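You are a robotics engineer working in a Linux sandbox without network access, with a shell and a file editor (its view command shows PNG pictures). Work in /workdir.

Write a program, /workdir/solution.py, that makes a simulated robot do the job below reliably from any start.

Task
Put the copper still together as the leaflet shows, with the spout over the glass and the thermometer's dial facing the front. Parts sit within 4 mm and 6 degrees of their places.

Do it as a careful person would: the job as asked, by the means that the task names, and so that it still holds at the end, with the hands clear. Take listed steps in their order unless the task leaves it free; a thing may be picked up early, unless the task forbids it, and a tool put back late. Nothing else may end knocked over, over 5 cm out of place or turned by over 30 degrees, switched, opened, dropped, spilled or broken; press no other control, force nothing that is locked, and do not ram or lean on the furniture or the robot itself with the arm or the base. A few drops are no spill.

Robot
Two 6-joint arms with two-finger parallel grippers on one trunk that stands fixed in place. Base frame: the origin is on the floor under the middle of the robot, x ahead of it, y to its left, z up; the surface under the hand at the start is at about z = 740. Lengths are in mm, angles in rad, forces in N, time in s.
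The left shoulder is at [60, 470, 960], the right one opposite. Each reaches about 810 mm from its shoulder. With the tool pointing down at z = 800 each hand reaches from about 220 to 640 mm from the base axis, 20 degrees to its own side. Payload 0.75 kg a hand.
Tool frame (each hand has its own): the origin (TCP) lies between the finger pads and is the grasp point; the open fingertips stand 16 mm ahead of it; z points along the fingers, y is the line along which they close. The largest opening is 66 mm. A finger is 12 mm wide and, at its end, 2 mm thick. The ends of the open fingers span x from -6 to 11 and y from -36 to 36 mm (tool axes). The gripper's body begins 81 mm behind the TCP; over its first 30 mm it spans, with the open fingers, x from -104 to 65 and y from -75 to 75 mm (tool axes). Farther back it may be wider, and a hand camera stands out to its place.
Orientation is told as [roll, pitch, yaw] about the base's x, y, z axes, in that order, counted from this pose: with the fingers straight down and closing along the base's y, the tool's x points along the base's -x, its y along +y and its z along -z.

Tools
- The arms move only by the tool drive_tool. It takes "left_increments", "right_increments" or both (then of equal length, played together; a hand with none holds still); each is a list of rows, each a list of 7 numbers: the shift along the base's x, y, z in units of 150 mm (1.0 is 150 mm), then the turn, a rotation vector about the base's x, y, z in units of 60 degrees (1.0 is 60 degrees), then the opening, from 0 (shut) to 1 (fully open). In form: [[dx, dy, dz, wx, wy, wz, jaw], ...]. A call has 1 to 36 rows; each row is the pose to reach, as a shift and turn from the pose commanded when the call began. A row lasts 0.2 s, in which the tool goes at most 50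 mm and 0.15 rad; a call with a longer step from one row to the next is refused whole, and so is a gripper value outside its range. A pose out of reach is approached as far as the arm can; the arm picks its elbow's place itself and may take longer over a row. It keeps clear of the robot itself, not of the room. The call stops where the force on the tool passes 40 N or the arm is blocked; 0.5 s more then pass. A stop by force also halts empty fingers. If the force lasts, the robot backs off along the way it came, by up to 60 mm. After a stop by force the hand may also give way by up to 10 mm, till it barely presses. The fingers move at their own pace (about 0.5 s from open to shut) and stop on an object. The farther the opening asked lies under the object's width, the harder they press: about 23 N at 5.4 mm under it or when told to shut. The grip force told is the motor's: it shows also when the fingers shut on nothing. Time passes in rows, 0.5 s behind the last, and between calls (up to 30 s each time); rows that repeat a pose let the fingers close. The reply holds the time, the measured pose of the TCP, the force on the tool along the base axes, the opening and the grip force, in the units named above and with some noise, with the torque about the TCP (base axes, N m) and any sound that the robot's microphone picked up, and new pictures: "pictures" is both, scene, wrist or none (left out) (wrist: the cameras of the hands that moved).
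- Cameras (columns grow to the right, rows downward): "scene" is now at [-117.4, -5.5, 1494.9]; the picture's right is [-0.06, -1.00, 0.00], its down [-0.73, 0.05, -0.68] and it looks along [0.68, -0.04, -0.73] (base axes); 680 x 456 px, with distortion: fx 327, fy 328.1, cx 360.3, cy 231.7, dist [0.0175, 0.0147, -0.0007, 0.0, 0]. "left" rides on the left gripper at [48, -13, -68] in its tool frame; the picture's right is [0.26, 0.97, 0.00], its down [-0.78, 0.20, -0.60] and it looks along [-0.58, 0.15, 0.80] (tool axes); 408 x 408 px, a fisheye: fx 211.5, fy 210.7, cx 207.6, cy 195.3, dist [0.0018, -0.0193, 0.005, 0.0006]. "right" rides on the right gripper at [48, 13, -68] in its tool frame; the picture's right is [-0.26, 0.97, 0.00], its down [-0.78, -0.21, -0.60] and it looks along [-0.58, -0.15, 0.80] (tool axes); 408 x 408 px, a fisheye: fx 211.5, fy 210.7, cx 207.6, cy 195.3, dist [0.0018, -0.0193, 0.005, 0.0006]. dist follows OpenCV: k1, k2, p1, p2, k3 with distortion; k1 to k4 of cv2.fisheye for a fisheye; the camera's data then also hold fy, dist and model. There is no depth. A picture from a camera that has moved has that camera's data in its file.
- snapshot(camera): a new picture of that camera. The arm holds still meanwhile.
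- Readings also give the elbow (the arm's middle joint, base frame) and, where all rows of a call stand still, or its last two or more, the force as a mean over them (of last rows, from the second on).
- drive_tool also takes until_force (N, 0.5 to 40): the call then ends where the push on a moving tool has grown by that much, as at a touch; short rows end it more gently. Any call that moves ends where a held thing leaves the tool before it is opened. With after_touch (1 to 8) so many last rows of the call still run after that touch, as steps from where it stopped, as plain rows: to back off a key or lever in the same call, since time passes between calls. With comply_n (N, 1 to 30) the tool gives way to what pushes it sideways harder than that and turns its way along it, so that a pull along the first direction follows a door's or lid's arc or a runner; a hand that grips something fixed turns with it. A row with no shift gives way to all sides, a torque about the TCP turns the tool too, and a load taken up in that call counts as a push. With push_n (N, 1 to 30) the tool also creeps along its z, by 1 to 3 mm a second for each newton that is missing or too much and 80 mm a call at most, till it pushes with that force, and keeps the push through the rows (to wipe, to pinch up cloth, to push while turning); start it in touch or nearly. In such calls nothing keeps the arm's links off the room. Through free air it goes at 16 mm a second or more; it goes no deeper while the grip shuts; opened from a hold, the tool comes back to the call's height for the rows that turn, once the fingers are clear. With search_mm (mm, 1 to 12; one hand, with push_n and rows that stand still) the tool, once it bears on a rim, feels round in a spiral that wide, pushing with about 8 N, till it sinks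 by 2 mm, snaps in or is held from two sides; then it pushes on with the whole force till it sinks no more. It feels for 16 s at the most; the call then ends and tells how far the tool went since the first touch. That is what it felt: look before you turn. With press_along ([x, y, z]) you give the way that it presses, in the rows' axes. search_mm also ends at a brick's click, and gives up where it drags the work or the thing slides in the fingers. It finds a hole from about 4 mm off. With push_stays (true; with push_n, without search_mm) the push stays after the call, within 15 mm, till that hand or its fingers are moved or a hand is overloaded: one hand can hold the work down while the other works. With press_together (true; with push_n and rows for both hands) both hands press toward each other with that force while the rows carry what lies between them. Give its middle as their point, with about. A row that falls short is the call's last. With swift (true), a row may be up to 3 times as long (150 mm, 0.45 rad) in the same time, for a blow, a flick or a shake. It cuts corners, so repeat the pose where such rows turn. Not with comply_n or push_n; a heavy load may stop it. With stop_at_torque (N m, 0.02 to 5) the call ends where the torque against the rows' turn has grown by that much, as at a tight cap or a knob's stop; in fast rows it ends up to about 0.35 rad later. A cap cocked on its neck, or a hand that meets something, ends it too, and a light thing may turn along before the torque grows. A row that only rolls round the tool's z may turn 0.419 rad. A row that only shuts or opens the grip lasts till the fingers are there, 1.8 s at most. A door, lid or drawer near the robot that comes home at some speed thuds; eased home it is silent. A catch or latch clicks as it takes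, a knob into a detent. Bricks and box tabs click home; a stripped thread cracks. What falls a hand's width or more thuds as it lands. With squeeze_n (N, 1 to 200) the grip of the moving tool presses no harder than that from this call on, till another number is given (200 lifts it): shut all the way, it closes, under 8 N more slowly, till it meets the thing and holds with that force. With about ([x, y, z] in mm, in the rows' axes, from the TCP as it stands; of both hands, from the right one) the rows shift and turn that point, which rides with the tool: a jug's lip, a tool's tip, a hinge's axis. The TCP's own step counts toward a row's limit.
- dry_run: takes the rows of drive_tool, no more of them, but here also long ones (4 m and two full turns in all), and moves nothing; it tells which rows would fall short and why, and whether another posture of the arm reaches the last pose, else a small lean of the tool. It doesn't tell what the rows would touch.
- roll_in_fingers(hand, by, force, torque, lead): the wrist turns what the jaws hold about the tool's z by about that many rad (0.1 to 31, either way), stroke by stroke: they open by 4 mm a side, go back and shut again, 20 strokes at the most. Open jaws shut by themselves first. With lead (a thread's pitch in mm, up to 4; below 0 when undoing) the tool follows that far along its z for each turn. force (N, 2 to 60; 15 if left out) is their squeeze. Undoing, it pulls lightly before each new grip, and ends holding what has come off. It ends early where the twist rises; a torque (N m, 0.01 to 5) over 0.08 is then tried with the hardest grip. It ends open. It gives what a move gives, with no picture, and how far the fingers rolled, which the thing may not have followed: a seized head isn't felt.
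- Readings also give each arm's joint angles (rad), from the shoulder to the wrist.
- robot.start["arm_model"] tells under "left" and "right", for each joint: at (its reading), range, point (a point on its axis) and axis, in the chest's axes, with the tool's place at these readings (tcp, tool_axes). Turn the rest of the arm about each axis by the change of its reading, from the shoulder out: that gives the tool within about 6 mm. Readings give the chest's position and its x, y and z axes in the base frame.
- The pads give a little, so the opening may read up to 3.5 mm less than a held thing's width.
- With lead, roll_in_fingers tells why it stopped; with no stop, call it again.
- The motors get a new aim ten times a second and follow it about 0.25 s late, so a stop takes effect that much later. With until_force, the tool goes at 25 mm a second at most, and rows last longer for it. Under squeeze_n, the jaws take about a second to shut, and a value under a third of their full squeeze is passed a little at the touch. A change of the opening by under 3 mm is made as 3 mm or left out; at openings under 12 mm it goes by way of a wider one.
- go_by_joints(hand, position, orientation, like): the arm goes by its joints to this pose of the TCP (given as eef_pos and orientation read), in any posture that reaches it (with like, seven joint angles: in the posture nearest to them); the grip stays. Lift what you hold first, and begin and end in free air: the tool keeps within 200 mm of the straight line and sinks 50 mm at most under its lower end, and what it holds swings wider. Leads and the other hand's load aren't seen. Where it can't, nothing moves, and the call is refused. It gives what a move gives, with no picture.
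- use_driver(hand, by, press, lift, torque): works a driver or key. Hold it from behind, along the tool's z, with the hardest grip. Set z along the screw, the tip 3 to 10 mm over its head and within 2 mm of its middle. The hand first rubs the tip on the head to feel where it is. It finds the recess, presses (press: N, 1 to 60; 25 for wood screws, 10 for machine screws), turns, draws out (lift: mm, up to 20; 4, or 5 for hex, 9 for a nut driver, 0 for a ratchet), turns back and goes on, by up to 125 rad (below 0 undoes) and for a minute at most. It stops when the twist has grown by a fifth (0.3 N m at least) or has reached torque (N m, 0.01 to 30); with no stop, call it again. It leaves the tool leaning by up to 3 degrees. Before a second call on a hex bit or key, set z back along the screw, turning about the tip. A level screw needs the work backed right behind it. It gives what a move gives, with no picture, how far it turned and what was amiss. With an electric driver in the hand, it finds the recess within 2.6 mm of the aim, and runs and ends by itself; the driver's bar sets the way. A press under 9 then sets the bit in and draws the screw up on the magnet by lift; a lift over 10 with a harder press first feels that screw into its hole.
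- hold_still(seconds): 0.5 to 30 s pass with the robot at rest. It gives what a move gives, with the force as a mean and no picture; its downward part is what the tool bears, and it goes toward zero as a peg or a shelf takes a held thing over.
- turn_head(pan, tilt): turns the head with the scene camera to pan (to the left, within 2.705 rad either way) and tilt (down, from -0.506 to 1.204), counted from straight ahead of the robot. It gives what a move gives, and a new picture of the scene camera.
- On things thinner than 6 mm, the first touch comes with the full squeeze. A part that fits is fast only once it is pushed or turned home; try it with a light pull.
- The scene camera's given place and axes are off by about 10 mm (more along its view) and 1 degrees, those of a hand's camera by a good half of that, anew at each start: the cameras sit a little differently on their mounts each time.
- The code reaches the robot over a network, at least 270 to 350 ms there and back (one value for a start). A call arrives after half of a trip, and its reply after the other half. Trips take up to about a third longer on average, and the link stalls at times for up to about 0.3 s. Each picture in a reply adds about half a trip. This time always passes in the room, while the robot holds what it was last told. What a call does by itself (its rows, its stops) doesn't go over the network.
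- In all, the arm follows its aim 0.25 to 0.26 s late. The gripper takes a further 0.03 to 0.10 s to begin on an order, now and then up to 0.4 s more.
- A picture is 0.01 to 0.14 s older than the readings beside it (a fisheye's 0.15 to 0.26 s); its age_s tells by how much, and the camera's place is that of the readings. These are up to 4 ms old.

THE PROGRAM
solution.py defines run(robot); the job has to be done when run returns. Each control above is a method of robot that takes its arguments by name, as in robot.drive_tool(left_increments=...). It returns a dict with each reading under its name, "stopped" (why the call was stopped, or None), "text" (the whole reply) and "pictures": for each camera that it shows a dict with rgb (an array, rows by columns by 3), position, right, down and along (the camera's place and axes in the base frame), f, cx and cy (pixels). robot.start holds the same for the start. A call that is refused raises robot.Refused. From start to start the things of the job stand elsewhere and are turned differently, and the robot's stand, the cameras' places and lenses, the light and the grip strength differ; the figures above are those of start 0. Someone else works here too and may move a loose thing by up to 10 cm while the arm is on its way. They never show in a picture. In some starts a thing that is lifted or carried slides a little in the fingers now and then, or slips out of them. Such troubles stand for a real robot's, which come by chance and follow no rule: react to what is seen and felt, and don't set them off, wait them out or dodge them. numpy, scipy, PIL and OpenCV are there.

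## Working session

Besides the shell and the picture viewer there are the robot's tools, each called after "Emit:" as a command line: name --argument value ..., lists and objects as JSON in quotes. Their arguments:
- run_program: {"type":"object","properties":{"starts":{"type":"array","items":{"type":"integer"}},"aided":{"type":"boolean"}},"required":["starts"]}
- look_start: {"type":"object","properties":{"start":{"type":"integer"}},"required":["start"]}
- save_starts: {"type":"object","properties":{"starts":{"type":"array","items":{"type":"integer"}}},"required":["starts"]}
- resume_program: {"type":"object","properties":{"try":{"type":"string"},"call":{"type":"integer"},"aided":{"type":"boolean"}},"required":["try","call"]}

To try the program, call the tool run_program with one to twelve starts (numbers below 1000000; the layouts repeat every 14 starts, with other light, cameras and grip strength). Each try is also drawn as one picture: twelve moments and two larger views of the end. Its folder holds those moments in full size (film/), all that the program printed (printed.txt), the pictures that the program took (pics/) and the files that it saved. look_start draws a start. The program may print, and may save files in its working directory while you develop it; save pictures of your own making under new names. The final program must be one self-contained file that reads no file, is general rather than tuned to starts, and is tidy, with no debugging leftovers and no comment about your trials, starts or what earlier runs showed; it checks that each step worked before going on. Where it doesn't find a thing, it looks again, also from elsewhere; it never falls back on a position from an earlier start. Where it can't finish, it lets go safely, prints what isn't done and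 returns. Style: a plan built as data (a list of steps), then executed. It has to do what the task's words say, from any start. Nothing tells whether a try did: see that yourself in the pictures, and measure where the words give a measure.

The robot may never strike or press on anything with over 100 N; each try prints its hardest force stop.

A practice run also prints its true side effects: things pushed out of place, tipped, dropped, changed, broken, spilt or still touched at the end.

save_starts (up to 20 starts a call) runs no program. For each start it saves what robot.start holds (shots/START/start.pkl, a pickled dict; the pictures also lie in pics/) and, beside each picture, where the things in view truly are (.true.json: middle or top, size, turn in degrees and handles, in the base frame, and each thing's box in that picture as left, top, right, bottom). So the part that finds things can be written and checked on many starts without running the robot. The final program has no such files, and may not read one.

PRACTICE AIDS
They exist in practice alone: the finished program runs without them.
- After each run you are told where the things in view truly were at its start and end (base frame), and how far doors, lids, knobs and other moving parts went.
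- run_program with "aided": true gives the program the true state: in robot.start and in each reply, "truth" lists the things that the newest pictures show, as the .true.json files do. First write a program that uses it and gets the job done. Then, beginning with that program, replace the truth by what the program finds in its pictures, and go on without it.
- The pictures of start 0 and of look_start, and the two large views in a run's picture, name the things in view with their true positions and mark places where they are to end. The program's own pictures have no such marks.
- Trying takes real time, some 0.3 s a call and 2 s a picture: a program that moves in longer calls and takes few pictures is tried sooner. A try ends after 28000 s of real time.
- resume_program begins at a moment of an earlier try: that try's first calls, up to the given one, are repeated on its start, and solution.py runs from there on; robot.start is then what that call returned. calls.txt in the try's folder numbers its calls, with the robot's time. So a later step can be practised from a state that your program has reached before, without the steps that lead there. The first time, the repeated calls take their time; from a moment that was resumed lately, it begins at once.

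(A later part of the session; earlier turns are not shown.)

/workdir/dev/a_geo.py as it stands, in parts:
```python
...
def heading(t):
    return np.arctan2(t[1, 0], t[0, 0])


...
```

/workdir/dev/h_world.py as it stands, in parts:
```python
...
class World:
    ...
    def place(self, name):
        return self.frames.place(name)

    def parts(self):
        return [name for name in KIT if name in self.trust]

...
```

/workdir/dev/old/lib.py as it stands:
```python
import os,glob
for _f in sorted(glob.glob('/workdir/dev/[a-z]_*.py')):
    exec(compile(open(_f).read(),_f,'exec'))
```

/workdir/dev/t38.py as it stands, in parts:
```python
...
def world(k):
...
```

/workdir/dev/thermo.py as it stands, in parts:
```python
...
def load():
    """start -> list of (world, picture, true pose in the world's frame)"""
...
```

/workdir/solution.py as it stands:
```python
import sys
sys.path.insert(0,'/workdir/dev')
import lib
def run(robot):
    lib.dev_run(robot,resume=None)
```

```bash
cd /workdir/dev && cat i_plan.py k_run.py
```

```text
# ---------------------------------------------------------------- planning

APPROACH, HOVER = 35.0, 25.0  # free way behind a grip, and over a part's entry into its place
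REGRIP_COST = 3.5
CLEARANCE, LOW_CARRY, SAFE_HEIGHT = 30.0, 35.0, 135.0  # on the way: from things; a load and an empty hand over the table


class Station:
    """A place for a part: a pose in the frame `parent`, shifted so that its mates meet.
    A mate is a point of the part, another part and the point on that one. `entry` is how deep the part sinks in.
    A part that stands loose in its hole is set down leaning on its side by `lean`, and only in a narrow grip."""

    def __init__(self, parent, local, entry=0.0, mates=(), lean=0.0, cost=0.0):
        self.parent, self.local, self.entry, self.mates, self.lean, self.cost = parent, local, entry, mates, lean, cost

    def turned(self, angle):
        return Station(self.parent, self.local @ pose(rot=rot_z(angle)), self.entry, self.mates, self.lean)

    def unfit(self, width):
        return 3 * REGRIP_COST * (self.lean > 0) * (width > 20)

    def miss(self, world, place):
        """How far a part in this pose is off sideways and upward, where it is off most."""
        points = [point for point, _, _ in self.mates] or [(0, 0, 0)]
        apart = carry(place, points) - carry(self.place(world), points)
        return np.linalg.norm(apart[:, :2], axis=1).max(), apart[:, 2].max()

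    def place(self, world):
        place = world.place(self.parent) @ self.local @ pose(rot=rot_y(self.lean))
        if not self.mates:
            return place
        own = np.array([point for point, _, _ in self.mates], float)
        theirs = np.array([carry(world.place(other), point) for _, other, point in self.mates])
        if len(own) == 2:
            turn = Rotation.align_vectors([theirs[1] - theirs[0]], [place[:3, :3] @ (own[1] - own[0])])[0]
            place = pose(place[:3, 3], turn.as_matrix() @ place[:3, :3])
        return shifted(place, np.mean(theirs - carry(place, own), 0))


def room_at(points, pad, obstacles):
    """The least free room round each set of points."""
    room = np.minimum((2 * (points[..., 2] - TABLE_Z) - pad).min(-1), FAR)
    low, high = points.min(-2) - np.max(pad), points.max(-2) + np.max(pad)
    for shape, place in obstacles:
        corners = carry(place, shape.faces.reshape(-1, 3))
        near = np.all((low < corners.max(0) + FAR) & (high > corners.min(0) - FAR), -1)
        if near.any():
            room[near] = np.minimum(room[near], (shape.distance(carry(inverse(place), points[near])) - pad).min(-1))
    return room


def arm_room(hand, joints, clouds, pad, obstacles):
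    return np.minimum(room_at(clouds, pad, obstacles), room_at(limbs_at(hand, joints), LIMB_RADIUS, obstacles))


def pose_costs(world, hand, grippers, openings, obstacles, moves=(), margin=2.5):
    """How awkward each gripper pose is; the arm also has to reach the poses that `moves` make of them."""
    tilt = np.arccos(np.clip(-grippers[:, 2, 2], -1, 1))
    costs = np.full(len(grippers), np.inf)
    some = np.flatnonzero(tilt < (85 - 2 * margin) * DEG)
    joints = np.array([world.joints_for(hand, poses) for poses in (grippers[some], *(move(grippers[some]) for move in moves))])
    costs[some] = (tilt[some] / (50 * DEG)) ** 2 + strain(joints, margin / 100).max(0)
    costs[some[np.ptp(joints, axis=0).max(-1) > 1]] = np.inf
    for opening in np.unique(openings):
        chosen = np.isfinite(costs[some]) & (openings[some] == opening)
        points, pad = gripper_points(opening)
        room = arm_room(hand, joints[0, chosen], carry_all(grippers[some[chosen]], points), pad, obstacles)
        costs[some[chosen]] += np.where(room > margin, 2 * np.maximum(1 - room / 16, 0) ** 2, np.inf)
    return costs


def backed(grippers, by=APPROACH):
    return grippers @ pose((0, 0, -by))


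class Moves:
    """The cheapest way to bring a part to one of its goals, setting it down for a new grip where that helps."""

    def __init__(self, world, name, goals, stopovers):
        self.world, self.name, self.goals, self.stopovers = world, name, goals, stopovers
        self.obstacles = world.obstacles(name)
        self.grips, self.widths, self.drawbacks, self.blind = KIT[name].grips

    def costs(self, hand, grippers, openings, entry, margin=2.5):
        return pose_costs(self.world, hand, grippers, openings, self.obstacles,
                          (backed, lambda poses: shifted(poses, (0, 0, entry + HOVER))), margin)

    def grip_costs(self, place, slack, entry):
        return np.array([self.costs(hand, place @ self.grips, opening_for(self.widths, slack), entry) for hand in HANDS])

    def station_costs(self, stations):
        costs = [self.grip_costs(station.place(self.world), LEAVING, station.entry) + 3 * self.blind * (station.entry > 0)
                 + station.unfit(self.widths) for station in stations]
        return np.reshape(costs, (-1, len(HANDS), len(self.grips)))

    def direct(self):
        """What it costs to end the move, for each hand and grip."""
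        return self.station_costs(self.goals).min(0, initial=np.inf)

    def detours(self):
        """The stopovers, the cost of going on from each, and the cost of each hand and grip when they may be used."""
        stations, onward = self.stopovers(), self.direct
        costs = self.station_costs(stations)
        for _ in range(4):
            values = (costs + onward + self.drawbacks).min((1, 2)) + REGRIP_COST + [station.cost for station in stations]
            onward = np.minimum(onward, (costs + values[:, None, None]).min(0, initial=np.inf))
        return stations, values, onward

    def first_grip(self):
        """The hand, its grip, the part's width there and how far the fingers turn the part; None if there is no way."""
        place = self.world.place(self.name)
        swivels = KIT[self.name].swivels if self.world.frames.parent[self.name] is None else [0.0]
        start = np.array([self.grip_costs(swivelled(place, a), TAKING, 12.0) + 25 * a * a + self.drawbacks for a in swivels])
        totals = start + self.direct
        if totals.min() > REGRIP_COST + 1.5:
            totals = start + self.detours[2]
        swivel, hand, index = np.unravel_index(np.argmin(totals), totals.shape)
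        note(f"  plan {self.name}: {HANDS[hand]} cost {totals.min():.1f} (direct {(start + self.direct).min():.1f}) width {self.widths[index]} swivel {swivels[swivel] / DEG:.0f} tilt {np.arccos(-(place @ self.grips[index])[2, 2]) / DEG:.0f}")  # DEV
        return (HANDS[hand], self.grips[index], self.widths[index], swivels[swivel]) if np.isfinite(totals.min()) else None

    def destination(self, hand):
        """Where to take the part, now that the hand holds it; None if this grip fits nowhere."""
        grip, opening = self.world.frames.between(hand, self.name), opening_for([self.world.arms[hand].width], LEAVING)

        def costs(stations):
            return np.array([self.costs(hand, (station.place(self.world) @ grip)[None], opening, station.entry, 0.0)[0]
                             + station.unfit(self.world.arms[hand].width) for station in stations])

        stations, totals = self.goals, costs(self.goals)
        if totals.min(initial=np.inf) > REGRIP_COST + 1.5:
            extra, values, _ = self.detours
            stations, totals = stations + extra, np.r_[totals, costs(extra) + np.minimum(values, 50)]
        return stations[np.argmin(totals)] if np.isfinite(totals.min(initial=np.inf)) else None


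def free_spots(world, name):
    """Points on the table with room for the part, first those that both hands reach best."""
    part = KIT[name]
    spots = np.array([(x, y, TABLE_Z) for x in range(280, 601, 20) for y in range(-400, 401, 20)])
    reach = np.linalg.norm(part.cloud - part.shape.centre, axis=1).max() + 10
    disc = np.array([around(a, r, z) for a in np.arange(16) * np.pi / 8 for r in (0.3 * reach, 0.65 * reach, reach)
                     for z in (20, 50)])
    spots = spots[room_at(spots[:, None] + disc, 0, world.obstacles(name)) > 15]
    return spots[np.argsort(np.max([np.linalg.norm(spots - SHOULDER[hand], axis=1) for hand in HANDS], 0))]


def table_stations(world, name, rests, count=8):
    """Free places on the table, well spread, with the part turned every way."""
    part, chosen, stations = KIT[name], [], []
    for spot in free_spots(world, name):
        if len(chosen) < count and all(np.linalg.norm(spot - other) > 90 for other in chosen):
            chosen.append(spot)
    for spot, rest in itertools.product(chosen, rests):
        for turn in part.turns(rest, 30):
            place = pose(rot=rot_z(turn)) @ rest
            stations.append(Station(None, shifted(place, (*(spot - carry(place, part.shape.centre))[:2], 0))))
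    return stations


def drawn_in(world, hand, grippers):
    """Joint angles for these poses, each drawn in toward the shoulder as far as it must be."""
    wrist = grippers[..., :3, 3] - WRIST_TO_TCP * grippers[..., :3, 2] - SHOULDER[hand]
    excess = np.linalg.norm(wrist[..., :2], axis=-1) - np.sqrt(np.maximum(590 ** 2 - wrist[..., 2] ** 2, 0))
    grippers = grippers.copy()
    grippers[..., :2, 3] -= unit(wrist[..., :2]) * np.maximum(excess, 0)[..., None]
    return world.joints_for(hand, grippers)


def route(world, hand, goal):
    """A joint path to the goal that passes over everything, with a load as low as it can; None if there is none."""
    arm, held = world.arms[hand], world.held(hand)
    points, pad = gripper_points(float(round(arm.width)))
    if held:
        load = carry(world.frames.between(held, hand), KIT[held].coarse)
        points, pad = np.r_[points, load], np.r_[pad, np.full(len(load), 2.0)]

    def rooms(joints):
        return arm_room(hand, joints, carry_all(world.grippers_at(hand, joints), points), pad, world.obstacles(held))

    legs = int(np.abs(goal - arm.joints) @ (4, 3, 3, 1.3, 1.3, 0.6)) + 1
    line = np.linspace(arm.joints, goal, 3 * legs + 1)
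    grippers = world.grippers_at(hand, line)
    clouds, level = carry_all(grippers, points), grippers[:, 2, 3]
    along = np.r_[0, np.cumsum(np.linalg.norm(np.diff(clouds[..., :2], axis=0), axis=2).max(1))]
    away = np.array([along, along[-1] - along])
    wanted = np.minimum((rooms(line[[0, -1]])[:, None] + 0.25 * away).min(0), CLEARANCE) - 1

    def at_heights(heights):
        places = np.repeat(grippers[:, None], heights.shape[1], 1)
        places[..., 2, 3] = heights
        joints = line[:, None] + wrap(drawn_in(world, hand, places) - line[:, None])
        return np.clip(joints, JOINT_LOW, JOINT_HIGH), np.isinf(strain(joints))

    floor = level + TABLE_Z + (LOW_CARRY if held else SAFE_HEIGHT) - clouds[..., 2].min(1)
    floor = np.minimum(floor, (level[[0, -1], None] + away).min(0))
    floor = floor if held else np.maximum(floor, level)
    floor[[0, -1]] = level[[0, -1]]
    heights = floor[:, None] + np.arange(0, 380, 20)
    joints, beyond = at_heights(heights)
    room = rooms(joints.reshape(-1, 6)).reshape(heights.shape)
    tight = (room < wanted[:, None]) | (beyond & (heights < level[:, None]))
    need = np.max(np.where(tight, heights + 20, floor[:, None]), 1)
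    if np.any(room[:, -1] < 4) or np.any(room[-1, heights[-1] < need[-2:].max()] < min(3, wanted[-1])):
        return None
    rises = np.r_[0, [need[k:k + 4].max() for k in range(0, 3 * legs, 3)], 0]
    return [*at_heights(np.repeat(np.maximum(rises[:-1], rises[1:]), 3)[:len(line), None])[0][::3, 0], goal]


VIEWS = np.array([place for place, *_ in bar_pinches((0, 0, 0), UP, 0, FINGERTIP) if place[2, 2] < -0.5])


def viewpoints(world, point, distance, floor, tried=(), facing=None):
    """Hands and their poses, that high over the table, for a look at the point from a new side or at a face with that normal."""
    options = []
    for hand, more in itertools.product(HANDS, (0, 40, 90, 160)):
        grippers = shifted(backed(VIEWS, distance + more), point)
        costs = pose_costs(world, hand, grippers, np.full(len(VIEWS), MAX_OPENING), world.obstacles(), margin=12) + more / 80
        costs[grippers[:, 2, 3] < TABLE_Z + floor] = np.inf
        sights = unit(carry_all(grippers, LENS_AT[None])[:, 0] - point)
        for eye in tried:
            costs += 3 * np.exp((sights @ unit(eye - point) - 1) / 0.12)
        if facing is not None:
            costs += 8 * np.maximum(0.65 - np.abs(sights @ facing), 0)
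        costs += 0.15 * np.abs(world.joints_for(hand, grippers) - world.arms[hand].joints).sum(1)
        options += [(costs[k], hand, grippers[k]) for k in np.argsort(costs)[:12:4] if np.isfinite(costs[k])]
    return [option[1:] for option in sorted(options, key=lambda option: option[0])]


# ---------------------------------------------------------------- the job

MOST_ATTEMPTS = 10
MOST_OFF, MOST_ASKEW = 3.5, 4.5 * DEG


class Survey:
    text = "find the base and the parts"

    @staticmethod
    def done(worker):
        return worker.world.table is not None

    @staticmethod
    def attempt(worker):
        worker.survey()


class Seat:
    """One step of the leaflet: a part, its place on the base, the turns of it that are as good,
    and the part that covers it later."""

    def __init__(self, name, at, entry, turns=1, mates=(), lean=0.0, under=None):
        self.name, self.text, self.under = name, f"put the {name} in its place", under
        self.needed = [name, "base", *(other for _, other, _ in mates)]
        station = Station("base", pose(at), entry, mates, lean)
        self.goals = [station.turned(k * 2 * np.pi / turns) for k in range(turns)]

    def done(self, worker):
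        world = worker.world
        if any(world.trust.get(name) != SURE for name in self.needed) or world.frames.parent[self.name] in HANDS:
            return False
        place, goal = world.frames.between(self.name, "base"), self.goals[0]
        sideways, high = goal.miss(world, world.place(self.name))
        tilt, turn = np.arccos(min(place[2, 2], 1)), wrap(heading(place), 2 * np.pi / len(self.goals)) * (len(self.goals) < ROUND)
        dev_check(self.name, f"{sideways:.1f} {high:.1f} mm tilt {tilt / DEG:.1f} turn {turn / DEG:.1f}")  # DEV
        seated = max(sideways, abs(high)) < MOST_OFF and max(tilt - 1.5 * goal.lean, abs(turn)) < MOST_ASKEW
        return seated or world.roofed(self.name)

    def stopovers(self, world):
        rests = KIT[self.name].rests
        stations = table_stations(world, self.name, {"pipe": rests[1:3], "thermometer": rests[1:2]}.get(self.name, rests))
        if self.name == "thermometer":
            well = self.goals[0]
            stations += [Station("base", well.turned(angle * DEG).local, well.entry, well.mates, cost=1.0) for angle in range(0, 360, 30)]
        return stations

    def topmost(self, world):
        """The step whose part has to come off before this one's can be moved; this step if none."""
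        above = next((step for step in PLAN if isinstance(step, Seat) and step.name == self.under), None)
        if above and above.name in world.trust and above.goals[0].miss(world, world.place(above.name))[0] < 25:
            return above.topmost(world)
        return self

    def attempt(self, worker):
        world = worker.world
        if world.frames.parent.get(self.name) == "base" and self.name not in worker.confirmed:
            world.doubt(self.name)
        if self.name not in map(world.held, HANDS) or any(world.trust.get(name) != SURE for name in self.needed):
            worker.put_away()
            worker.account(*self.needed)
            if next_step(worker) is not self:
                return
        top = self.topmost(world)
        if top is self:
            worker.bring(self.name, self.goals, lambda: self.stopovers(world))
        else:
            worker.bring(top.name, table_stations(world, top.name, KIT[top.name].rests[-2:]), list)


class Inspect:
    text = "check the whole still"

    @staticmethod
    def done(worker):
        return worker.inspected

    @staticmethod
    def attempt(worker):
        world, tried = worker.world, []
        for point, distance in (((-85, 0, 90), 170), ((90, 0, 70), 170), ((-40, 0, 240), 130)):
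            hand = worker.view(carry(world.place("base"), point), distance, tried, world.place("base")[:3, 1])
            if hand:
                world.look(hand)
        worker.inspected = True


PLAN = [
    Survey,
    Seat("burner", (-85, 0, 16.3), 4, ROUND, under="trivet"),
    Seat("trivet", (-85, 0, 8.2), 8, 3, under="pot"),
    Seat("pot", (-85, 0, 58), 8, 2, [((0, 0, 0), "trivet", (0, 0, 50))], under="head"),
    Seat("head", (-85, 0, 134), 12, ROUND, [((0, 0, 11.6), "pot", (0, 0, 87.6))], under="pipe"),
    Seat("glass", (131.3, 0, 16.3), 4, ROUND, under="bucket"),
    Seat("bucket", (55.1, 0, 72.6), 6, under="pipe"),
    Seat("pipe", (-15, 0, 164), 12, 1, [((-PIN_X, 0, 48.2), "head", (0, 0, 77.9)), ((PIN_X, 0, 12.2), "bucket", (0, 0, 103.6))],
         under="thermometer"),
    Seat("thermometer", (-55, 0, 280), 13, 1, [((0, 0, -20.8), "pipe", (-40, 0, 95.4))], lean=3 * DEG),
    Inspect,
]


def next_step(worker):
    return next((step for step in PLAN if not step.done(worker)), None)


def run(robot):
    worker = Worker(robot)
    worker = dev_resume(worker)  # DEV
    attempts = dict.fromkeys(PLAN, 0)
    while step := next_step(worker):
        if attempts[step] == MOST_ATTEMPTS:
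            break
        attempts[step] += 1
        dev_checkpoint(worker, step)  # DEV
        try:
            step.attempt(worker)
        except (Hitch, robot.Refused) as hitch:
            note("HITCH", hitch)  # DEV
    for action in (worker.put_away, lambda: worker.park(*HANDS)):
        try:
            action()
        except (Hitch, robot.Refused) as hitch:
            print(hitch)
    for step in PLAN:
        if not step.done(worker):
            print("Not done:", step.text)
```

```bash
cd /workdir/dev && cat j_act.py lib.py stub.sh lg.sh
```

```text
# ---------------------------------------------------------------- acting

PARKED = {hand: np.array([side * 0.6, 0, 1.45, 0, 1.65, side * 0.6]) for hand, side in zip(HANDS, (1, -1))}
SWEEP = [np.array([x, y, TABLE_Z]) for y in (450, 225, 0, -225, -450) for x in (760, 600, 400)]
PRESS = 3.0  # how far below its place a part is aimed
PRELOAD = 2.0  # how far beyond the side of its hole a leaning part is aimed
DITHER = (0, 0, 1.5, -1.5, 0, 3, -3, 1.5, -1.5)  # the aim of each try at a hole, along the camera's line of sight


class Hitch(Exception):
    """A move didn't work out as planned."""


class Worker:
    """Looks for parts, takes them and sets them down, checking each move in the pictures."""

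    def __init__(self, robot):
        self.robot, self.world = robot, World(robot)
        self.parked, self.missing, self.confirmed = set(), set(), set()
        self.held_width, self.inspected = 0.0, False

    def follow(self, hand, path, speed, free=True):
        world, arm, name = self.world, self.world.arms[hand], self.world.held(hand)
        self.parked.discard(hand)
        done = arm.follow(path, speed, free)
        world.sync(hand)
        if name and arm.width < 0.3 * self.held_width:
            world.drop(name)
            raise Hitch(f"the {name} has slipped out of the fingers")
        if not done and free:
            world.doubt_near(world.place(hand)[:3, 3], 80)
            raise Hitch(f"the {hand} arm was stopped")

    def travel(self, hand, joints):
        path = route(self.world, hand, joints)
        if path is None:
            raise Hitch(f"the {hand} arm has no free way")
        self.follow(hand, path, 30.0 if self.world.held(hand) else 42.0)

    def park(self, *hands):
        for hand in hands:
            if hand not in self.parked:
                self.travel(hand, PARKED[hand])
                self.parked.add(hand)

    def reach(self, hand, gripper):
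        """Brings the gripper to a pose, or as near as the arm can, with the other arm out of the way."""
        self.park(*(other for other in HANDS if other != hand))
        self.travel(hand, np.clip(drawn_in(self.world, hand, gripper), JOINT_LOW, JOINT_HIGH))

    def nudge(self, hand, gripper, speed=10.0, free=True, via=None):
        """A short move, straight or by way of another pose."""
        here, joints = self.world.place(hand) if via is None else via, self.world.arms[hand].joints
        count = int(gap(here, gripper)[0] / 30) + 1
        path = self.world.joints_for(hand, np.array([blend(here, gripper, k / count) for k in range(via is None, count + 1)]))
        self.follow(hand, np.clip(joints + wrap(path - joints), JOINT_LOW - 0.04, JOINT_HIGH + 0.04), speed, free)

    def view(self, point, distance, tried, facing=None, floor=SAFE_HEIGHT):
        """Puts a hand's camera where it sees the point, from another side than those tried; returns the hand, if one can."""
        for hand, gripper in viewpoints(self.world, point, distance, floor, tried, facing):
            if route(self.world, hand, self.world.joints_for(hand, gripper)):
                self.reach(hand, gripper)
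                self.open_wide(hand)
                tried.append(self.world.place(f"{hand} camera")[:3, 3])
                return hand
        return None

    def open_wide(self, hand):
        if self.world.arms[hand].opening < MAX_OPENING:
            self.world.arms[hand].set_jaws(MAX_OPENING)

    def survey(self):
        """Finds the parts from above, and learns where each hand's camera and fingers truly are."""
        world = self.world
        for hand in HANDS:
            self.follow(hand, [PARKED[hand]], 42.0)
        self.parked.update(HANDS)
        self.robot.turn_head(pan=0.0, tilt=0.75)
        world.overview([name for name in KIT if name != "thermometer"])
        for hand, side in zip(HANDS, (1, -1)):
            for x, y, lean in ((360, 130, 10), (500, 250, 25), (400, 400, 0)):
                turn = rot_z(np.arctan2(side * (y - 470), x - 60)) @ rot_y(-lean * DEG)
                self.reach(hand, pose((x, side * y, TABLE_Z + 210), turn @ FINGERS_DOWN))
                world.arms[hand].set_jaws(15.0 if x == 500 else MAX_OPENING)
                world.look(hand)

    def account(self, *needed):
        """Makes sure where everything is, and insists on the needed parts."""
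        for name in KIT:
            if name != "leaflet" and self.world.trust.get(name) != SURE and (name in needed or name not in self.missing):
                if not self.locate(name):
                    self.missing.add(name)
                    if name in needed:
                        raise Hitch(f"the {name} can't be found")

    def floor(self, name):
        """How low a hand may go for a look: low only when it is known where everything else is."""
        return 50 if all(self.world.trust.get(other) == SURE for other in KIT if other not in (name, "leaflet")) else SAFE_HEIGHT

    def locate(self, name):
        """Looks for a part where it was last seen or has its perch, then with the head's camera, then all over the table."""
        world, refuted = self.world, []
        likely = [world.centre(name)] if name in world.trust else []
        likely += [world.perch(name)[:3, 3]] if world.perch(name) is not None else []
        world.album = []
        if name in world.trust and self.confirm(name):
            return True
        sweep = sorted(SWEEP, key=lambda spot: np.linalg.norm(spot - likely[0])) if likely else SWEEP
        for spot in likely + ([] if name == "thermometer" else [None] * 3) + sweep:
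            if spot is None:
                self.park(*HANDS)
                found = world.overview([name], refuted)
            else:
                spot, world.album = np.r_[spot[:2], TABLE_Z], []
                hand = self.view(spot, 190, [], floor=self.floor(name))
                if hand is None:
                    continue
                world.look(hand)
                found = world.find(world.picture, name, spot, 190, refuted)
            if found:
                refuted.append(world.centre(name))
                if self.confirm(name):
                    return True
        return False

    def confirm(self, name):
        """Looks at a part from near until two views agree on its pose, and forgets it if they don't."""
        world, part, tried, misses = self.world, KIT[name], [], 0
        if world.frames.parent[name] == "base":
            world.frames.loosen(name, variance(1.5, 2))
        while len(tried) < 8 and misses < 2:
            before, centre, known = world.place(name), world.centre(name), world.trust[name] > ROUGH
            facing = before[:3, 1] if name == "thermometer" and world.dial_odds <= 1 else None
            hand = self.view(centre, 60 + 0.7 * part.shape.radius, tried, facing, self.floor(name) if known else SAFE_HEIGHT)
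            if hand is None:
                break
            seen, seated = name in world.look(hand, name), world.frames.parent[name] == "base"
            if not (seen and seated):
                seen = world.find(world.picture, name, centre, 130)
            far, turn = gap(before, part.likest(world.place(name), before))
            note(f"    confirm {name}: seen {seen} moved {far:.1f} {turn / DEG:.1f} settled {seen and world.settled(name)}", err(name, world.place(name)))  # DEV
            if seen and known and far < 5 and turn < 8 * DEG and world.settled(name) and len(tried) > seated:
                world.trust[name] = SURE
                self.confirmed.add(name)
                return True
            misses += not seen or (far > 40 and len(tried) > 2)
        world.forget(name)
        return False

    def take(self, name, hand, grip, width, swivel):
        """Grips a part as planned and lifts it clear."""
        world, planned = self.world, self.world.place(name)
        arm, part = world.arms[hand], KIT[name]

        def grasp(back):
            place = part.likest(world.place(name), planned)
            far, turn = gap(place, planned)
            if far > 12 or turn > 10 * DEG:
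                raise Hitch(f"the {name} has moved")
            return backed(swivelled(place, swivel) @ grip, back)

        self.reach(hand, grasp(80))
        arm.set_jaws(opening_for(width, TAKING))
        for back in (28, 0, 0, 0, 0):
            if name not in world.look(hand, name):
                world.doubt(name)
                self.nudge(hand, backed(world.place(hand), APPROACH - back))
                raise Hitch(f"the {name} isn't where it was")
            far, turn = gap(world.place(hand), grasp(back))
            note(f"    approach {back}: off {far:.1f} mm {turn / DEG:.1f} deg", untwist(inverse(grasp(back)) @ world.place(hand))[:3])  # DEV
            if not back and far < 2.5 and turn < 2 * DEG:
                break
            self.nudge(hand, grasp(back), 10.0, back > 0 or far > 15)
        world.touched.add(name)
        self.confirmed, self.inspected = set(), False
        arm.set_jaws(0)
        world.sync(hand)
        hold = inverse(world.place(hand)) @ swivelled(part.likest(world.place(name), planned), swivel)
        hold[1, 3] -= carry(hold, grip[:3, 3])[1]
        note(f"    closed: width {arm.width:.1f} of {width}, grip off", untwist(inverse(grip) @ inverse(hold)) / (1, 1, 1, DEG, DEG, DEG))  # DEV
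        if not max(width - 6.5, 0.3) < arm.width < width + 4:
            world.doubt(name)
            arm.set_jaws(opening_for(width, TAKING))
            self.nudge(hand, backed(world.place(hand)))
            raise Hitch(f"the fingers missed the {name}")
        self.held_width = arm.width
        world.frames.put(name, hand, hold, variance(1.2, 2.0 + abs(swivel) / DEG / 3))
        self.nudge(hand, shifted(world.place(hand), (0, 0, LOW_CARRY)), 8.0)
        self.watch(hand)

    def watch(self, hand, *near):
        """Looks at the held part and at the things that it is to meet, and makes sure that they are there."""
        world, name = self.world, self.world.held(hand)
        seen = world.look(hand, name, *near)
        note("    held", name, untwist(world.frames.between(name, hand)) / (1, 1, 1, DEG, DEG, DEG), f"width {world.arms[hand].width:.1f}") if DEVS["verbose"] else 0  # DEV
        if name in world.picture.missed:
            raise Hitch(f"the {name} doesn't show in the fingers")
        if near and not any(other in seen for other in near):
            world.doubt(*near)
            raise Hitch(f"the place for the {name} doesn't show")

    def set_down(self, hand, station):
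        """Lowers the held part into its place, tries again a little aside where it catches, and lets go."""
        world, name, entry = self.world, self.world.held(hand), station.entry
        near = [other for other in (station.parent, *(other for _, other, _ in station.mates)) if other]
        note("  to", station.parent, station.local[:3, 3], round(heading(station.local) / DEG))  # DEV
        off = lambda: (world.place(name) - station.place(world))[:3, 3]  # DEV

        def holding(height, aside=0.0):
            return shifted(station.place(world), height * UP + aside) @ world.frames.between(hand, name)

        def move(height, aside, speed, free, via=None):
            self.nudge(hand, holding(height, aside), speed, free, via)
            if not free:
                world.jostle(*near)
            self.watch(hand, *near)
            note("    to", height, aside, "off", off(), world.arms[hand].reply[f"{hand}_contact_force"], dev_seat(name))  # DEV
            return station.miss(world, shifted(world.place(name), -aside))

        self.reach(hand, holding(entry + HOVER))
        self.watch(hand, *near)
        sight = unit((world.place(name) - world.place(f"{hand} camera"))[:3, 3] * (1, 1, 0))
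        preload = PRELOAD * (station.lean > 0) * station.place(world)[:3, 0] * (1, 1, 0)
        for attempt, aside in enumerate(np.outer(DITHER, sight)):
            for _ in range(4):
                sideways, high = move(entry + 6, aside, 10.0, True)
                if sideways < 2.5 and abs(high - entry - 6) < 4:
                    break
            via = holding(entry + 2, aside)
            if entry > 8:
                sideways, high = move(entry - 6, aside, 4.0, False, via)
                via = holding(entry - 6, aside + preload)
            for press in (PRESS, 2.5 * PRESS) if entry <= 8 or high < entry - 2.5 else ():
                sideways, high = move(-press, aside + preload, 4.0, False, via)
                if high < max(2.0 + 0.3 * attempt, entry / 2 * (press > PRESS)):
                    return self.let_go(hand, station, near)
                if high > entry - 2.5 and sideways > 1.5:
                    break
                via = None
            self.nudge(hand, shifted(world.place(hand), (0, 0, entry + 6 - high)), 5.0)
        world.doubt(*near)
        raise Hitch(f"the {name} doesn't go into its place")

    def let_go(self, hand, station, near):
        """Opens the fingers, backs off and sees how the part has settled."""
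        world, arm, name = self.world, self.world.arms[hand], self.world.held(hand)
        arm.set_jaws(opening_for(arm.width + 2, LEAVING))
        place, goal = world.place(name), station.place(world)
        level = Rotation.align_vectors([UP], [place[:3, :3] @ goal[2, :3]])[0].as_matrix()
        place = pose((*place[:2, 3], goal[2, 3]), level @ place[:3, :3])
        cov = on_table(KIT[name], place, 1.2, 1.5) + variance(0.3, 2.5 if name == "thermometer" else 0.8)
        world.frames.put(name, station.parent, inverse(world.place(station.parent)) @ place, cov)
        self.nudge(hand, backed(world.place(hand)), 8.0)
        world.jostle(*near)
        if name not in world.look(hand, name, *near):
            world.doubt(name)
        note("    released", dev_seat(name))  # DEV

    def bring(self, name, goals, stopovers):
        """Moves a part to one of its goals, or to a stopover on the way there."""
        world = self.world
        moves, hand = Moves(world, name, goals, stopovers), world.frames.parent[name]
        if hand not in HANDS:
            choice = moves.first_grip()
            if choice is None:
                world.doubt(name)
                raise Hitch(f"no hand can move the {name}")
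            hand = choice[0]
            self.take(name, *choice)
        station = moves.destination(hand)
        if station is None:
            world.doubt(name)
            raise Hitch(f"the {name} can't be set down in this grip")
        self.set_down(hand, station)

    def put_away(self):
        """Sets down on the table whatever a hand holds."""
        world = self.world
        for hand in HANDS:
            name = world.held(hand)
            if name:
                world.look(hand, name)
            if name and name not in world.picture.missed:
                station = Moves(world, name, [], lambda: table_stations(world, name, KIT[name].rests)).destination(hand)
                if station:
                    self.set_down(hand, station)
            if world.held(hand):
                self.lower_blindly(hand)

    def lower_blindly(self, hand):
        """Takes a part that is held in an unknown way down to a free spot on the table, and lets go there."""
        world, name = self.world, self.world.held(hand)
        gripper = world.place(hand)
        spot = min(free_spots(world, name), key=lambda spot: np.linalg.norm(spot - gripper[:3, 3]), default=gripper[:3, 3])
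        lowest = min(carry(world.place(name), KIT[name].coarse)[:, 2].min(), gripper[2, 3] - 25)
        gripper = shifted(gripper, (*(spot - world.centre(name))[:2], TABLE_Z - lowest))
        self.reach(hand, shifted(gripper, (0, 0, 2 * LOW_CARRY)))
        self.nudge(hand, gripper, 4.0, False)
        world.drop(name)
        self.open_wide(hand)
        self.nudge(hand, backed(world.place(hand)), 8.0)
import os,glob,pickle,time
os.environ.setdefault('OPENBLAS_NUM_THREADS','1')
DEVS=dict(out=None,shots=[],truth={},verbose=False,clock=0,save=False,n=0,calls=0,raw=[],follows=[],checks={},resume=None)
def note(*a): print(*a,file=DEVS['out'],flush=True)
for _f in sorted(glob.glob('/workdir/dev/[a-z]_*.py')):
    exec(compile(open(_f).read(),_f,'exec'))
cv2.setNumThreads(1)
np.set_printoptions(precision=1,suppress=True,linewidth=200)
NAMES={'still base':'base','spirit burner':'burner','iron trivet':'trivet','copper pot':'pot','onion head':'head','tasting glass':'glass','cooling bucket':'bucket','swan neck pipe':'pipe','pipe holder':'holder','dial thermometer':'thermometer'}
CEN=dict(base=(0,0,39.5),burner=(0,0,18),trivet=(0,3.5,29),pot=(0,0,44),head=(0,0,39),glass=(0,0,24),bucket=(20.5,0,52),pipe=(0,0,47.5),holder=(0,0,30),thermometer=(0,0,-8.5))
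def true_pose(t):
    n=NAMES[t['name']]; R=rot_z(t['yaw']*DEG)
    if n=='thermometer' and t['tilt']>80: R=R@rot_x((90 if t['yaw'] in(-32,-52,-5) else -90)*DEG)
    elif n=='thermometer' and t['tilt']>40: R=R@rot_y((-1 if t['yaw']==-107 else 1)*t['tilt']*DEG)
    return n,pose(np.array(t['centre'])-R@CEN[n],R)
def take_truth(reply):
    for t in reply.get('truth') or []:
        if t['name'] in NAMES: DEVS['truth'][NAMES[t['name']]]=t
def err(name,place):
    t=DEVS['truth'].get(name)
    if t is None: return '-'
    T=true_pose(t)[1]; place=KIT[name].likest(place,T)
    return f"{carry(place,CEN[name])-t['centre']} yaw {wrap(heading(place)-heading(T))/DEG:.1f} tilt {np.arccos(np.clip(place[2,2],-1,1))/DEG:.1f}/{t['tilt']}"
import copy
def dev_shot(w,picture,reply):
    take_truth(reply); DEVS['n']+=1; picture.n=DEVS['n']; picture.marks=[]; picture.log=[]
    if DEVS['save']:
        d=dict(reply['pictures'][picture.eye.split()[0]]); d['rgb']=cv2.imencode('.png',d['rgb'])[1]
        st={k:v for k,v in w.__dict__.items() if k not in('robot','arms','picture','album')}
        pickle.dump(dict(pic=d,eye=picture.eye,state=st,truth=dict(DEVS['truth']),arms={h:(a.joints,a.width) for h,a in w.arms.items()}),open(f'w{picture.n:03d}.pkl','wb'))
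def restore(f):
    d=pickle.load(open(f,'rb')); w=World.__new__(World); w.__dict__.update(d['state'])
    class A: pass
    w.arms={}
    for h,(j,wd) in d['arms'].items(): a=A(); a.joints,a.width=j,wd; w.arms[h]=a
    d['pic']['rgb']=cv2.imdecode(d['pic']['rgb'],1); p=Picture(d['pic']); p.eye=d['eye']; p.marks=[]; p.log=[]; p.n=0; p.seen={}; p.missed=set(); w.picture=p; w.album=[]; DEVS['truth']=d['truth']; w.snapshot=lambda c:p
    return w,p
def dev_fit(w,picture,name,fit):
    e=fit.edges; px=picture.project(carry(inverse(w.place(picture.eye))@fit.place@inverse(fit.at),e.points))
    picture.marks.append((name,px,e.support(np.sum((px-e.pixels)*e.normal,1),1.)))
    picture.log.append(f'{name[:4]} {fit.support:.2f}/{fit.surprise:.1f}'+('' if name in HANDS or KIT[name].symmetry==ROUND or fit.shows_turn else '~'))
def dev_miss(w,picture,name,fit):
    if fit.count: picture.log.append(f'{name[:4].upper()}! {fit.support:.2f}/{fit.surprise:.1f}'); picture.marks.append((name,fit.edges.pixels,np.zeros(len(fit.edges))-1))
def dev_looked(w,picture,seen,focus):
    note(f'   #{picture.n} c{DEVS["calls"]} {picture.eye[0]}',' '.join(picture.log),*([focus[0],err(focus[0],w.place(focus[0]))] if focus and focus[0] in w.parts() else []))
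    if DEVS['save']: cv2.imwrite(f'v{picture.n:03d}.jpg',drawn(picture))
def dev_trial(name,score,place,fit):
    if DEVS['verbose']>1: note(f'        trial {name} {score:.2f} sup {fit.support:.2f} n {fit.count}',fit.place[:3,3],err(name,fit.place))
def dev_side(w,picture):
    t=DEVS['truth'].get('thermometer')
    return '' if t is None else 'true: '+('dial' if carry(inverse(true_pose(t)[1]),w.place(picture.eye)[:3,3])[1]<0 else 'back')
def dev_seat(name):
    t=DEVS['truth']
    if name not in t or 'base' not in t: return ''
    T=inverse(true_pose(t['base'])[1])@true_pose(t[name])[1]
    return f"true {T[:3,3]} yaw {heading(T)/DEG:.0f} tilt {t[name]['tilt']}"
def drawn(picture,scale=2):
    im=cv2.resize(picture.rgb[:,:,::-1].astype(np.uint8),None,fx=scale,fy=scale,interpolation=cv2.INTER_CUBIC)
    for name,px,s in picture.marks:
        for u,v in zip(px,s): cv2.circle(im,tuple((((u+.5)*scale-.5)*8).round().astype(int)),5,(0,255,0) if v>.3 else (255,0,255) if v>=0 else (0,0,255),-1,cv2.LINE_AA,3)
    return np.ascontiguousarray(im[::-1,::-1]) if picture.fisheye else im
def dev_follow(arm,start,path,aims,moved,done,free):
    w=DEVS.get('worker')
    DEVS['follows'].append(dict(hand=arm.hand,call=DEVS['calls'],start=start,path=np.array(path),aims=np.array(aims),moved=moved,sides=arm.sides.copy(),play=arm.play.copy(),end=arm.joints,done=done,free=free,held=w and w.world.held(arm.hand)))
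def dev_check(name,text):
    if DEVS['checks'].get(name) is None or DEVS.get('final'): note('  check',name,text,dev_seat(name))
    DEVS['checks'][name]=text
def dev_checkpoint(worker,step):
    DEVS['worker']=worker; DEVS['checks'].pop(getattr(step,'name',None),None)
    note(f'STEP c{DEVS["calls"]} t{DEVS["clock"]:.0f}',step.text,'unsure:',[n for n in KIT if worker.world.trust.get(n)!=SURE and n!='leaflet'])
    if DEVS['save']:
        objs=[worker,worker.world,*worker.world.arms.values()]; r=worker.robot; pic=worker.world.picture; worker.world.picture=None; worker.world.album=[]
        for o in objs: o.robot=None
        for a in worker.world.arms.values(): a.reply=None
        pickle.dump((worker,DEVS['n'],DEVS['calls'],DEVS['truth']),open(f'c{DEVS["calls"]:03d}.pkl','wb'))
        for o in objs: o.robot=r
        worker.world.picture=pic
        pickle.dump((DEVS['raw'],DEVS['follows']),open('raw.pkl','wb'))
def dev_resume(worker):
    if not DEVS['resume']: return worker
    r=worker.robot; worker,DEVS['n'],DEVS['calls'],DEVS['truth']=pickle.load(open(DEVS['resume'],'rb'))
    for o in [worker,worker.world,*worker.world.arms.values()]: o.robot=r
    return worker
class Spy:
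    def __init__(s,r):
        s.r=r; s.start=r.start; s.Refused=r.Refused
        if DEVS['resume']: s.start=pickle.load(open(os.path.dirname(DEVS['resume'])+'/start.pkl','rb'))
        pickle.dump(dict(s.start),open('start.pkl','wb'))
    def __getattr__(s,k):
        def f(**kw):
            if time.time()-DEVS['t0']>DEVS['cap'] or os.path.exists('/workdir/dev/ABORT'): raise RuntimeError('dev time cap')
            r=getattr(s.r,k)(**kw); DEVS['calls']+=1; take_truth(r); DEVS['clock']=r.get('clock',DEVS['clock'])
            DEVS['raw'].append((DEVS['calls'],k,kw,{a:b for a,b in r.items() if a not in('pictures','truth','text')}))
            snd=[l for l in r.get('text','').split('\n') if 'sound' in l.lower() or 'heard' in l.lower()]
            if snd: note('SOUND',DEVS['calls'],snd)
            return r
        return f
def dev_run(robot,job=None,resume=None):
    import traceback
    DEVS['t0']=time.time(); DEVS['cap']=2100; DEVS['out']=open('out.txt','w'); DEVS['save']=True; DEVS['resume']=resume and '/workdir/runs/'+resume; take_truth(robot.start); t=time.time()
    try:
        (job or run)(Spy(robot))
        DEVS['final']=True
        if not job: [s.done(DEVS['worker']) for s in PLAN]
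    except Exception: traceback.print_exc(file=DEVS['out']); print('CRASH')
    pickle.dump((DEVS['raw'],DEVS['follows']),open('raw.pkl','wb'))
    note('END clock',DEVS['clock'],'real',round(time.time()-t),'cpu',round(time.process_time()))
#!/bin/bash
# usage: stub.sh [resume file]
R=None; [ -n "$1" ] && R="'$1'"
cat > /workdir/solution.py <<EOF
import sys
sys.path.insert(0,'/workdir/dev')
import lib
def run(robot):
    lib.dev_run(robot,resume=$R)
EOF
#!/bin/bash
# brief log of runs matching the prefix
for d in /workdir/runs/$1*; do echo "== $d"; grep -E "^(STEP|HITCH|STOP|SOUND|END|Trace|[A-Za-z]*Error|  File|  plan)" $d/out.txt | sed -e "s/put the //; s/ in its place//; s/unsure: \[\]//; s/'//g" | cut -c1-${2:-120}; done
```

```bash
cd /workdir/dev && cat t38.py && cat t39.py && python3 -c "
import pickle
s=pickle.load(open('/workdir/shots/0/start.pkl','rb'))
for j in s['arm_model']['right']['joints'] if isinstance(s['arm_model']['right'],dict) and 'joints' in s['arm_model']['right'] else [s['arm_model']['right']]: print(j)
"; cat ../solution.py; ls ../runs | tail -8
```

```text
# offline feasibility of all steps in all layouts, from true poses
from lib import *
import sys,json
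class R:
    def __init__(s,k): s.start=pickle.load(open(f'../shots/{k}/start.pkl','rb'))
def layout(k):
    T={}
    for f in glob.glob(f'../shots/{k}/pics/*.true.json'):
        d=json.load(open(f)); d=d if isinstance(d,list) else d.get('things',d)
        for t in d: T[t['name']]=t
    for r in sorted(glob.glob('../runs/01[4-9]_*')+glob.glob('../runs/02*')):
        if int(r.split('start')[1])%14==k:
            for f in sorted(glob.glob(r+'/w00[1-9].pkl')):
                for t in pickle.load(open(f,'rb'))['truth'].values(): T.setdefault(t['name'],t)
    return T
def world(k):
    w=World(R(k)); T=layout(k)
    for t in T.values():
        if t['name'] in NAMES: n,P=true_pose(t)
        elif 'leaflet' in t['name']: n='leaflet'; P=pose((*t['centre'][:2],TABLE_Z),rot_z((t['yaw']+90)*DEG))@pose((-62,0,0))
        else: continue
        w.frames.put(n,None,P,variance(1,1)); w.trust[n]=SURE
    if 'holder' not in w.trust: w.frames.put('holder',None,w.place('pipe')@inverse(PERCHES['pipe']),variance(1,1)); w.trust['holder']=SURE
    return w
if __name__=='__main__':
  DEVS['out']=open('/dev/null','w')
  import lib,io
  for k in map(int,sys.argv[1:]):
    w=world(k); line=[]; t=time.time()
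    for s in PLAN[1:-1]:
        if s.name not in w.trust: line.append(s.name+' ?'); continue
        DEVS['out']=io.StringIO(); m=Moves(w,s.name,s.goals,lambda:s.stopovers(w)); c=m.first_grip(); o=DEVS['out'].getvalue().split()
        line.append(f"{s.name[:4]} {o[2][0]} {o[4]}"+('' if o[4]==o[6][:-1] else '*')+f" w{float(o[8]):.0f} t{o[-1]}")
        w.frames.put(s.name,'base',s.goals[0].local,variance(1,1))
    print(k,'|'.join(line),f'{time.time()-t:.0f}s',flush=True)
from t38 import *
def why(w,name,hand,swivels=(0,)):
    G,W,Dr,B=KIT[name].grips; rows=[]
    for a in swivels:
        g=swivelled(w.place(name),a*DEG)@G; q=w.joints_for(hand,g); tilt=np.arccos(-g[:,2,2])/DEG
        room=np.minimum(q-JOINT_LOW,JOINT_HIGH-q)
        for k in np.flatnonzero((room.min(1)>-.25)&(tilt<88)):
            pts,pad=gripper_points(opening_for(W[k],TAKING)); c=carry(g[k],pts)
            rs={n:float((KIT[n].shape.distance(carry(inverse(w.place(n)),c))-pad).min()) for n in w.parts() if n!=name}; rs['table']=float((2*(c[:,2]-TABLE_Z)-pad).min())
            L=limbs_at(hand,q[k][None]); rs['limbs']=float(room_at(L,LIMB_RADIUS,w.obstacles(name))[0]); n=min(rs,key=rs.get)
            rows.append((min(rs[n]-2.5,100*(room[k].min()-.025)),f'sw {a} w{W[k]:.0f} tilt {tilt[k]:.0f} joint {room[k].argmin()} {room[k].min():.2f} {n} {rs[n]:.1f} at {pts[np.argmin(2*c[:,2]-pad)]} q {q[k]}'))
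    for r in sorted(rows,reverse=True)[:7]: print(' ',round(r[0],1),r[1])
if __name__=='__main__':
    why(world(4),'burner','left'); print(); w=world(0); why(w,'thermometer','right',(-14,0,14)); print(w.place('leaflet')[:3,3],w.place('thermometer'))
{'at': [0.88226, 0.16685, 0.0, 1.36328, 0.00052, 1.62211, 0.88052], 'range': [[-3.05433, 3.05433], [-1.81514, 1.22173], [0.0, 0.0], [0.03491, 3.10669], [-3.05433, 3.05433], [-1.8326, 2.19911], [-3.05433, 3.05433]], 'point': [[60.0, -470.0, -48.0], [60.0, -470.0, 0.0], [60.0, -470.0, 0.0], [129.0, -386.2, 285.9], [256.0, -231.9, 294.1], [319.4, -154.7, 298.2], [318.7, -155.6, 193.4]], 'axis': [[0.0, 0.0, 1.0], [-0.7721, 0.6355, 0.0], [0.0, 0.0, 0.0], [-0.7721, 0.6355, 0.0], [0.6349, 0.7715, 0.0407], [-0.7722, 0.6354, 0.0006], [-0.0072, -0.0079, -0.9999]], 'slides': [False, False, False, False, False, False, False], 'tcp': [318.1, -156.3, 98.4], 'tool_axes': [[-1.0, -0.0009, 0.0065], [-0.001, 1.0, -0.0079], [-0.0065, -0.0079, -0.9999]]}
import sys
sys.path.insert(0,'/workdir/dev')
import lib
def run(robot):
    lib.dev_run(robot,resume=None)
016_start39
016_start40
017_start42
017_start45
017_start46
017_start49
017_start50
017_start54
```

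```bash
cd /workdir/dev && time python3 t39.py; cat > t40.py <<'EOF'
from t38 import *
for k in range(14):
    w=world(k); print(k,' '.join(f"{n[:4]}({w.place(n)[0,3]:.0f},{w.place(n)[1,3]:.0f},{heading(w.place(n))/DEG:.0f})" for n in w.parts()), 'tilt',round(np.arccos(w.place('thermometer')[2,2])/DEG) if 'thermometer' in w.trust else '')
EOF
python3 t40.py
```

```text
  -6.1 sw 0 w48 tilt 56 joint 1 -0.03 trivet -3.6 at [ 68. -30. -72.] q [-0.1  1.2  0.7 -1.   0.4  1.2]
  -6.1 sw 0 w48 tilt 48 joint 1 -0.03 trivet -3.6 at [  5.3 -32.   16. ] q [-0.2  1.2  0.7  0.1  0.4 -0.1]
  -6.8 sw 0 w48 tilt 48 joint 1 -0.04 trivet -4.3 at [  5.3 -32.   16. ] q [-0.2  1.3  0.7 -0.3  0.4  0.4]
  -7.1 sw 0 w48 tilt 48 joint 1 -0.04 trivet -4.6 at [  5.3 -32.   16. ] q [-0.2  1.3  0.7 -0.3  0.4  0.4]
  -7.4 sw 0 w48 tilt 56 joint 1 -0.04 trivet -4.9 at [ 68. -30. -72.] q [-0.1  1.3  0.7 -1.   0.4  1.2]
  -7.9 sw 0 w48 tilt 56 joint 1 -0.01 trivet -5.4 at [ 68. -30. -72.] q [-0.3  1.2  0.8  1.   0.3 -1.1]
  -8.1 sw 0 w48 tilt 56 joint 4 -0.00 trivet -5.6 at [ 68. -30. -72.] q [-0.2  1.2  0.8 -0.9  0.2  1. ]

  -4.0 sw -14 w33 tilt 45 joint 1 -0.01 holder 1.1 at [ 4.4 26.5 16. ] q [ 0.1  1.2  0.7  0.4  0.5 -1.4]
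  -5.1 sw -14 w33 tilt 45 joint 1 -0.03 table -1.1 at [ 4.4 26.5 16. ] q [ 0.1  1.2  0.6  0.4  0.5 -1.3]
  -6.2 sw -14 w33 tilt 51 joint 1 -0.01 holder -3.7 at [ 63.  75. -81.] q [ 0.   1.2  0.7  0.8  0.5 -1.8]
  -6.2 sw 14 w11 tilt 42 joint 1 -0.04 pipe 1.1 at [  5.3 -13.5  16. ] q [ 0.2  1.3  0.6 -0.3  0.6  0.4]
  -7.1 sw -14 w33 tilt 51 joint 1 -0.02 holder -4.6 at [ 63.  75. -81.] q [ 0.   1.2  0.7  0.8  0.5 -1.7]
  -7.1 sw 14 w11 tilt 54 joint 1 0.01 holder -4.6 at [ 68. -30. -72.] q [ 0.2  1.2  0.8 -0.8  0.3  1. ]
  -7.1 sw 14 w11 tilt 46 joint 1 -0.05 pipe -3.7 at [  5.3 -13.5  16. ] q [ 0.2  1.3  0.6 -0.4  0.5  0.5]
0 base(359,-82,87) pot(454,178,4) buck(433,-338,-63) head(617,353,-132) hold(645,-305,-85) burn(326,295,93) glas(383,-504,141) triv(708,190,-51) pipe(643,-277,-85) ther(792,-391,160) tilt 62
1 base(458,39,-27) pot(462,324,-177) buck(739,-327,-67) head(564,474,-2) hold(613,-273,-92) burn(593,364,80) glas(419,-256,-95) triv(748,338,-134) pipe(614,-245,-92) ther(609,-367,-92) tilt 0
2 base(452,-56,0) pot(322,326,-116) buck(438,-281,70) head(725,322,-59) hold(640,-284,-80) burn(623,147,140) glas(404,-383,-124) triv(528,312,143) pipe(635,-257,-80) ther(706,-367,-138) tilt 0
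3 base(481,89,161) pot(315,359,-61) buck(459,-153,96) head(756,501,84) hold(612,-230,-93) burn(552,271,-162) glas(500,-302,-58) triv(584,391,95) pipe(613,-203,-93) ther(597,-472,87) tilt 62
4 base(446,-23,174) pot(482,225,-13) buck(523,-282,109) head(517,395,-128) hold(656,-320,-92) burn(780,299,-91) glas(539,-379,-66) triv(653,232,-97) pipe(657,-292,-92) ther(618,-481,-95) tilt 90
5 base(338,20,90) pot(457,272,-2) buck(340,-260,67) head(630,454,133) hold(638,-245,-72) burn(432,481,-16) glas(457,-381,151) triv(646,226,-7) pipe(629,-219,-72) ther(667,-335,-72) tilt 0
6 base(436,13,10) pot(414,221,88) buck(412,-252,101) head(626,455,145) hold(624,-283,-86) burn(558,316,149) glas(416,-419,-170) triv(680,277,157) pipe(622,-256,-86) ther(784,-389,178) tilt 62
7 base(423,-60,-160) pot(407,306,17) buck(473,-324,8) head(737,382,-173) hold(662,-336,-108) burn(532,132,132) glas(471,-509,-43) triv(648,235,-66) pipe(670,-310,-108) ther(628,-484,-32) tilt 90
8 base(377,28,-2) pot(440,310,-10) buck(464,-150,-5) head(649,513,-146) hold(650,-213,-91) burn(432,461,-178) glas(544,-252,-9) triv(682,289,89) pipe(650,-186,-91) ther(642,-344,-40) tilt 0
9 base(451,-3,-151) pot(388,275,6) buck(337,-268,135) head(404,523,-28) hold(618,-321,-107) burn(714,337,-85) glas(517,-371,-89) triv(607,228,2) pipe(626,-294,-107) ther(635,-473,-52) tilt 90
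10 base(470,-5,0) pot(410,226,147) buck(379,-281,-12) head(618,483,138) hold(596,-283,-86) burn(348,368,48) glas(515,-407,-67) triv(649,313,52) pipe(594,-256,-86) ther(649,-440,-5) tilt 90
11 base(351,-121,-76) pot(356,269,166) buck(608,-46,-10) head(510,298,-175) hold(602,-258,-108) burn(514,487,-113) glas(376,-435,-107) triv(628,103,35) pipe(611,-232,-108) ther(526,-469,-107) tilt 62
12 base(395,-114,-59) pot(383,198,-14) buck(726,-323,-62) head(613,396,125) hold(593,-246,-91) burn(449,331,42) glas(443,-387,-40) triv(591,175,26) pipe(593,-219,-91) ther(666,-299,-45) tilt 90
13 base(346,-73,-98) pot(329,238,-24) buck(291,-393,17) head(513,339,95) hold(647,-280,-104) burn(652,-91,1) glas(457,-424,-114) triv(615,171,-124) pipe(654,-253,-104) ther(626,-415,-131) tilt 0Traceback (most recent call last):
  File "/workdir/dev/t39.py", line 14, in <module>
    why(world(4),'burner','left'); print(); w=world(0); why(w,'thermometer','right',(-14,0,14)); print(w.place('leaflet')[:3,3],w.place('thermometer'))
                                                                                                       ~~~~~~~^^^^^^^^^^^
  File "/workdir/dev/h_world.py", line 42, in place
    return self.frames.place(name)
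           ~~~~~~~~~~~~~~~~~^^^^^^
  File "/workdir/dev/f_track.py", line 46, in place
    return np.eye(4) if name is None else self.place(self.parent[name]) @ self.given[name] @ self.own[name]
                                                     ~~~~~~~~~~~^^^^^^
KeyError: 'leaflet'

real	0m7.453s
user	0m7.140s
sys	0m0.248s
```

```bash
cd /workdir/dev && sed -i "s/DEVS\['cap'\]=2100/DEVS['cap']=2700/" lib.py && rm -f ABORT && python3 -c "import lib; print('ok')" && python3 -m pyflakes --version 2>&1 | head -1; df -h /workdir | tail -1; du -sh ../runs
```

```text
ok
python3.13: No module named pyflakes
/dev/vda        252G  3.7G   78G   5% /
2.2G	../runs
```

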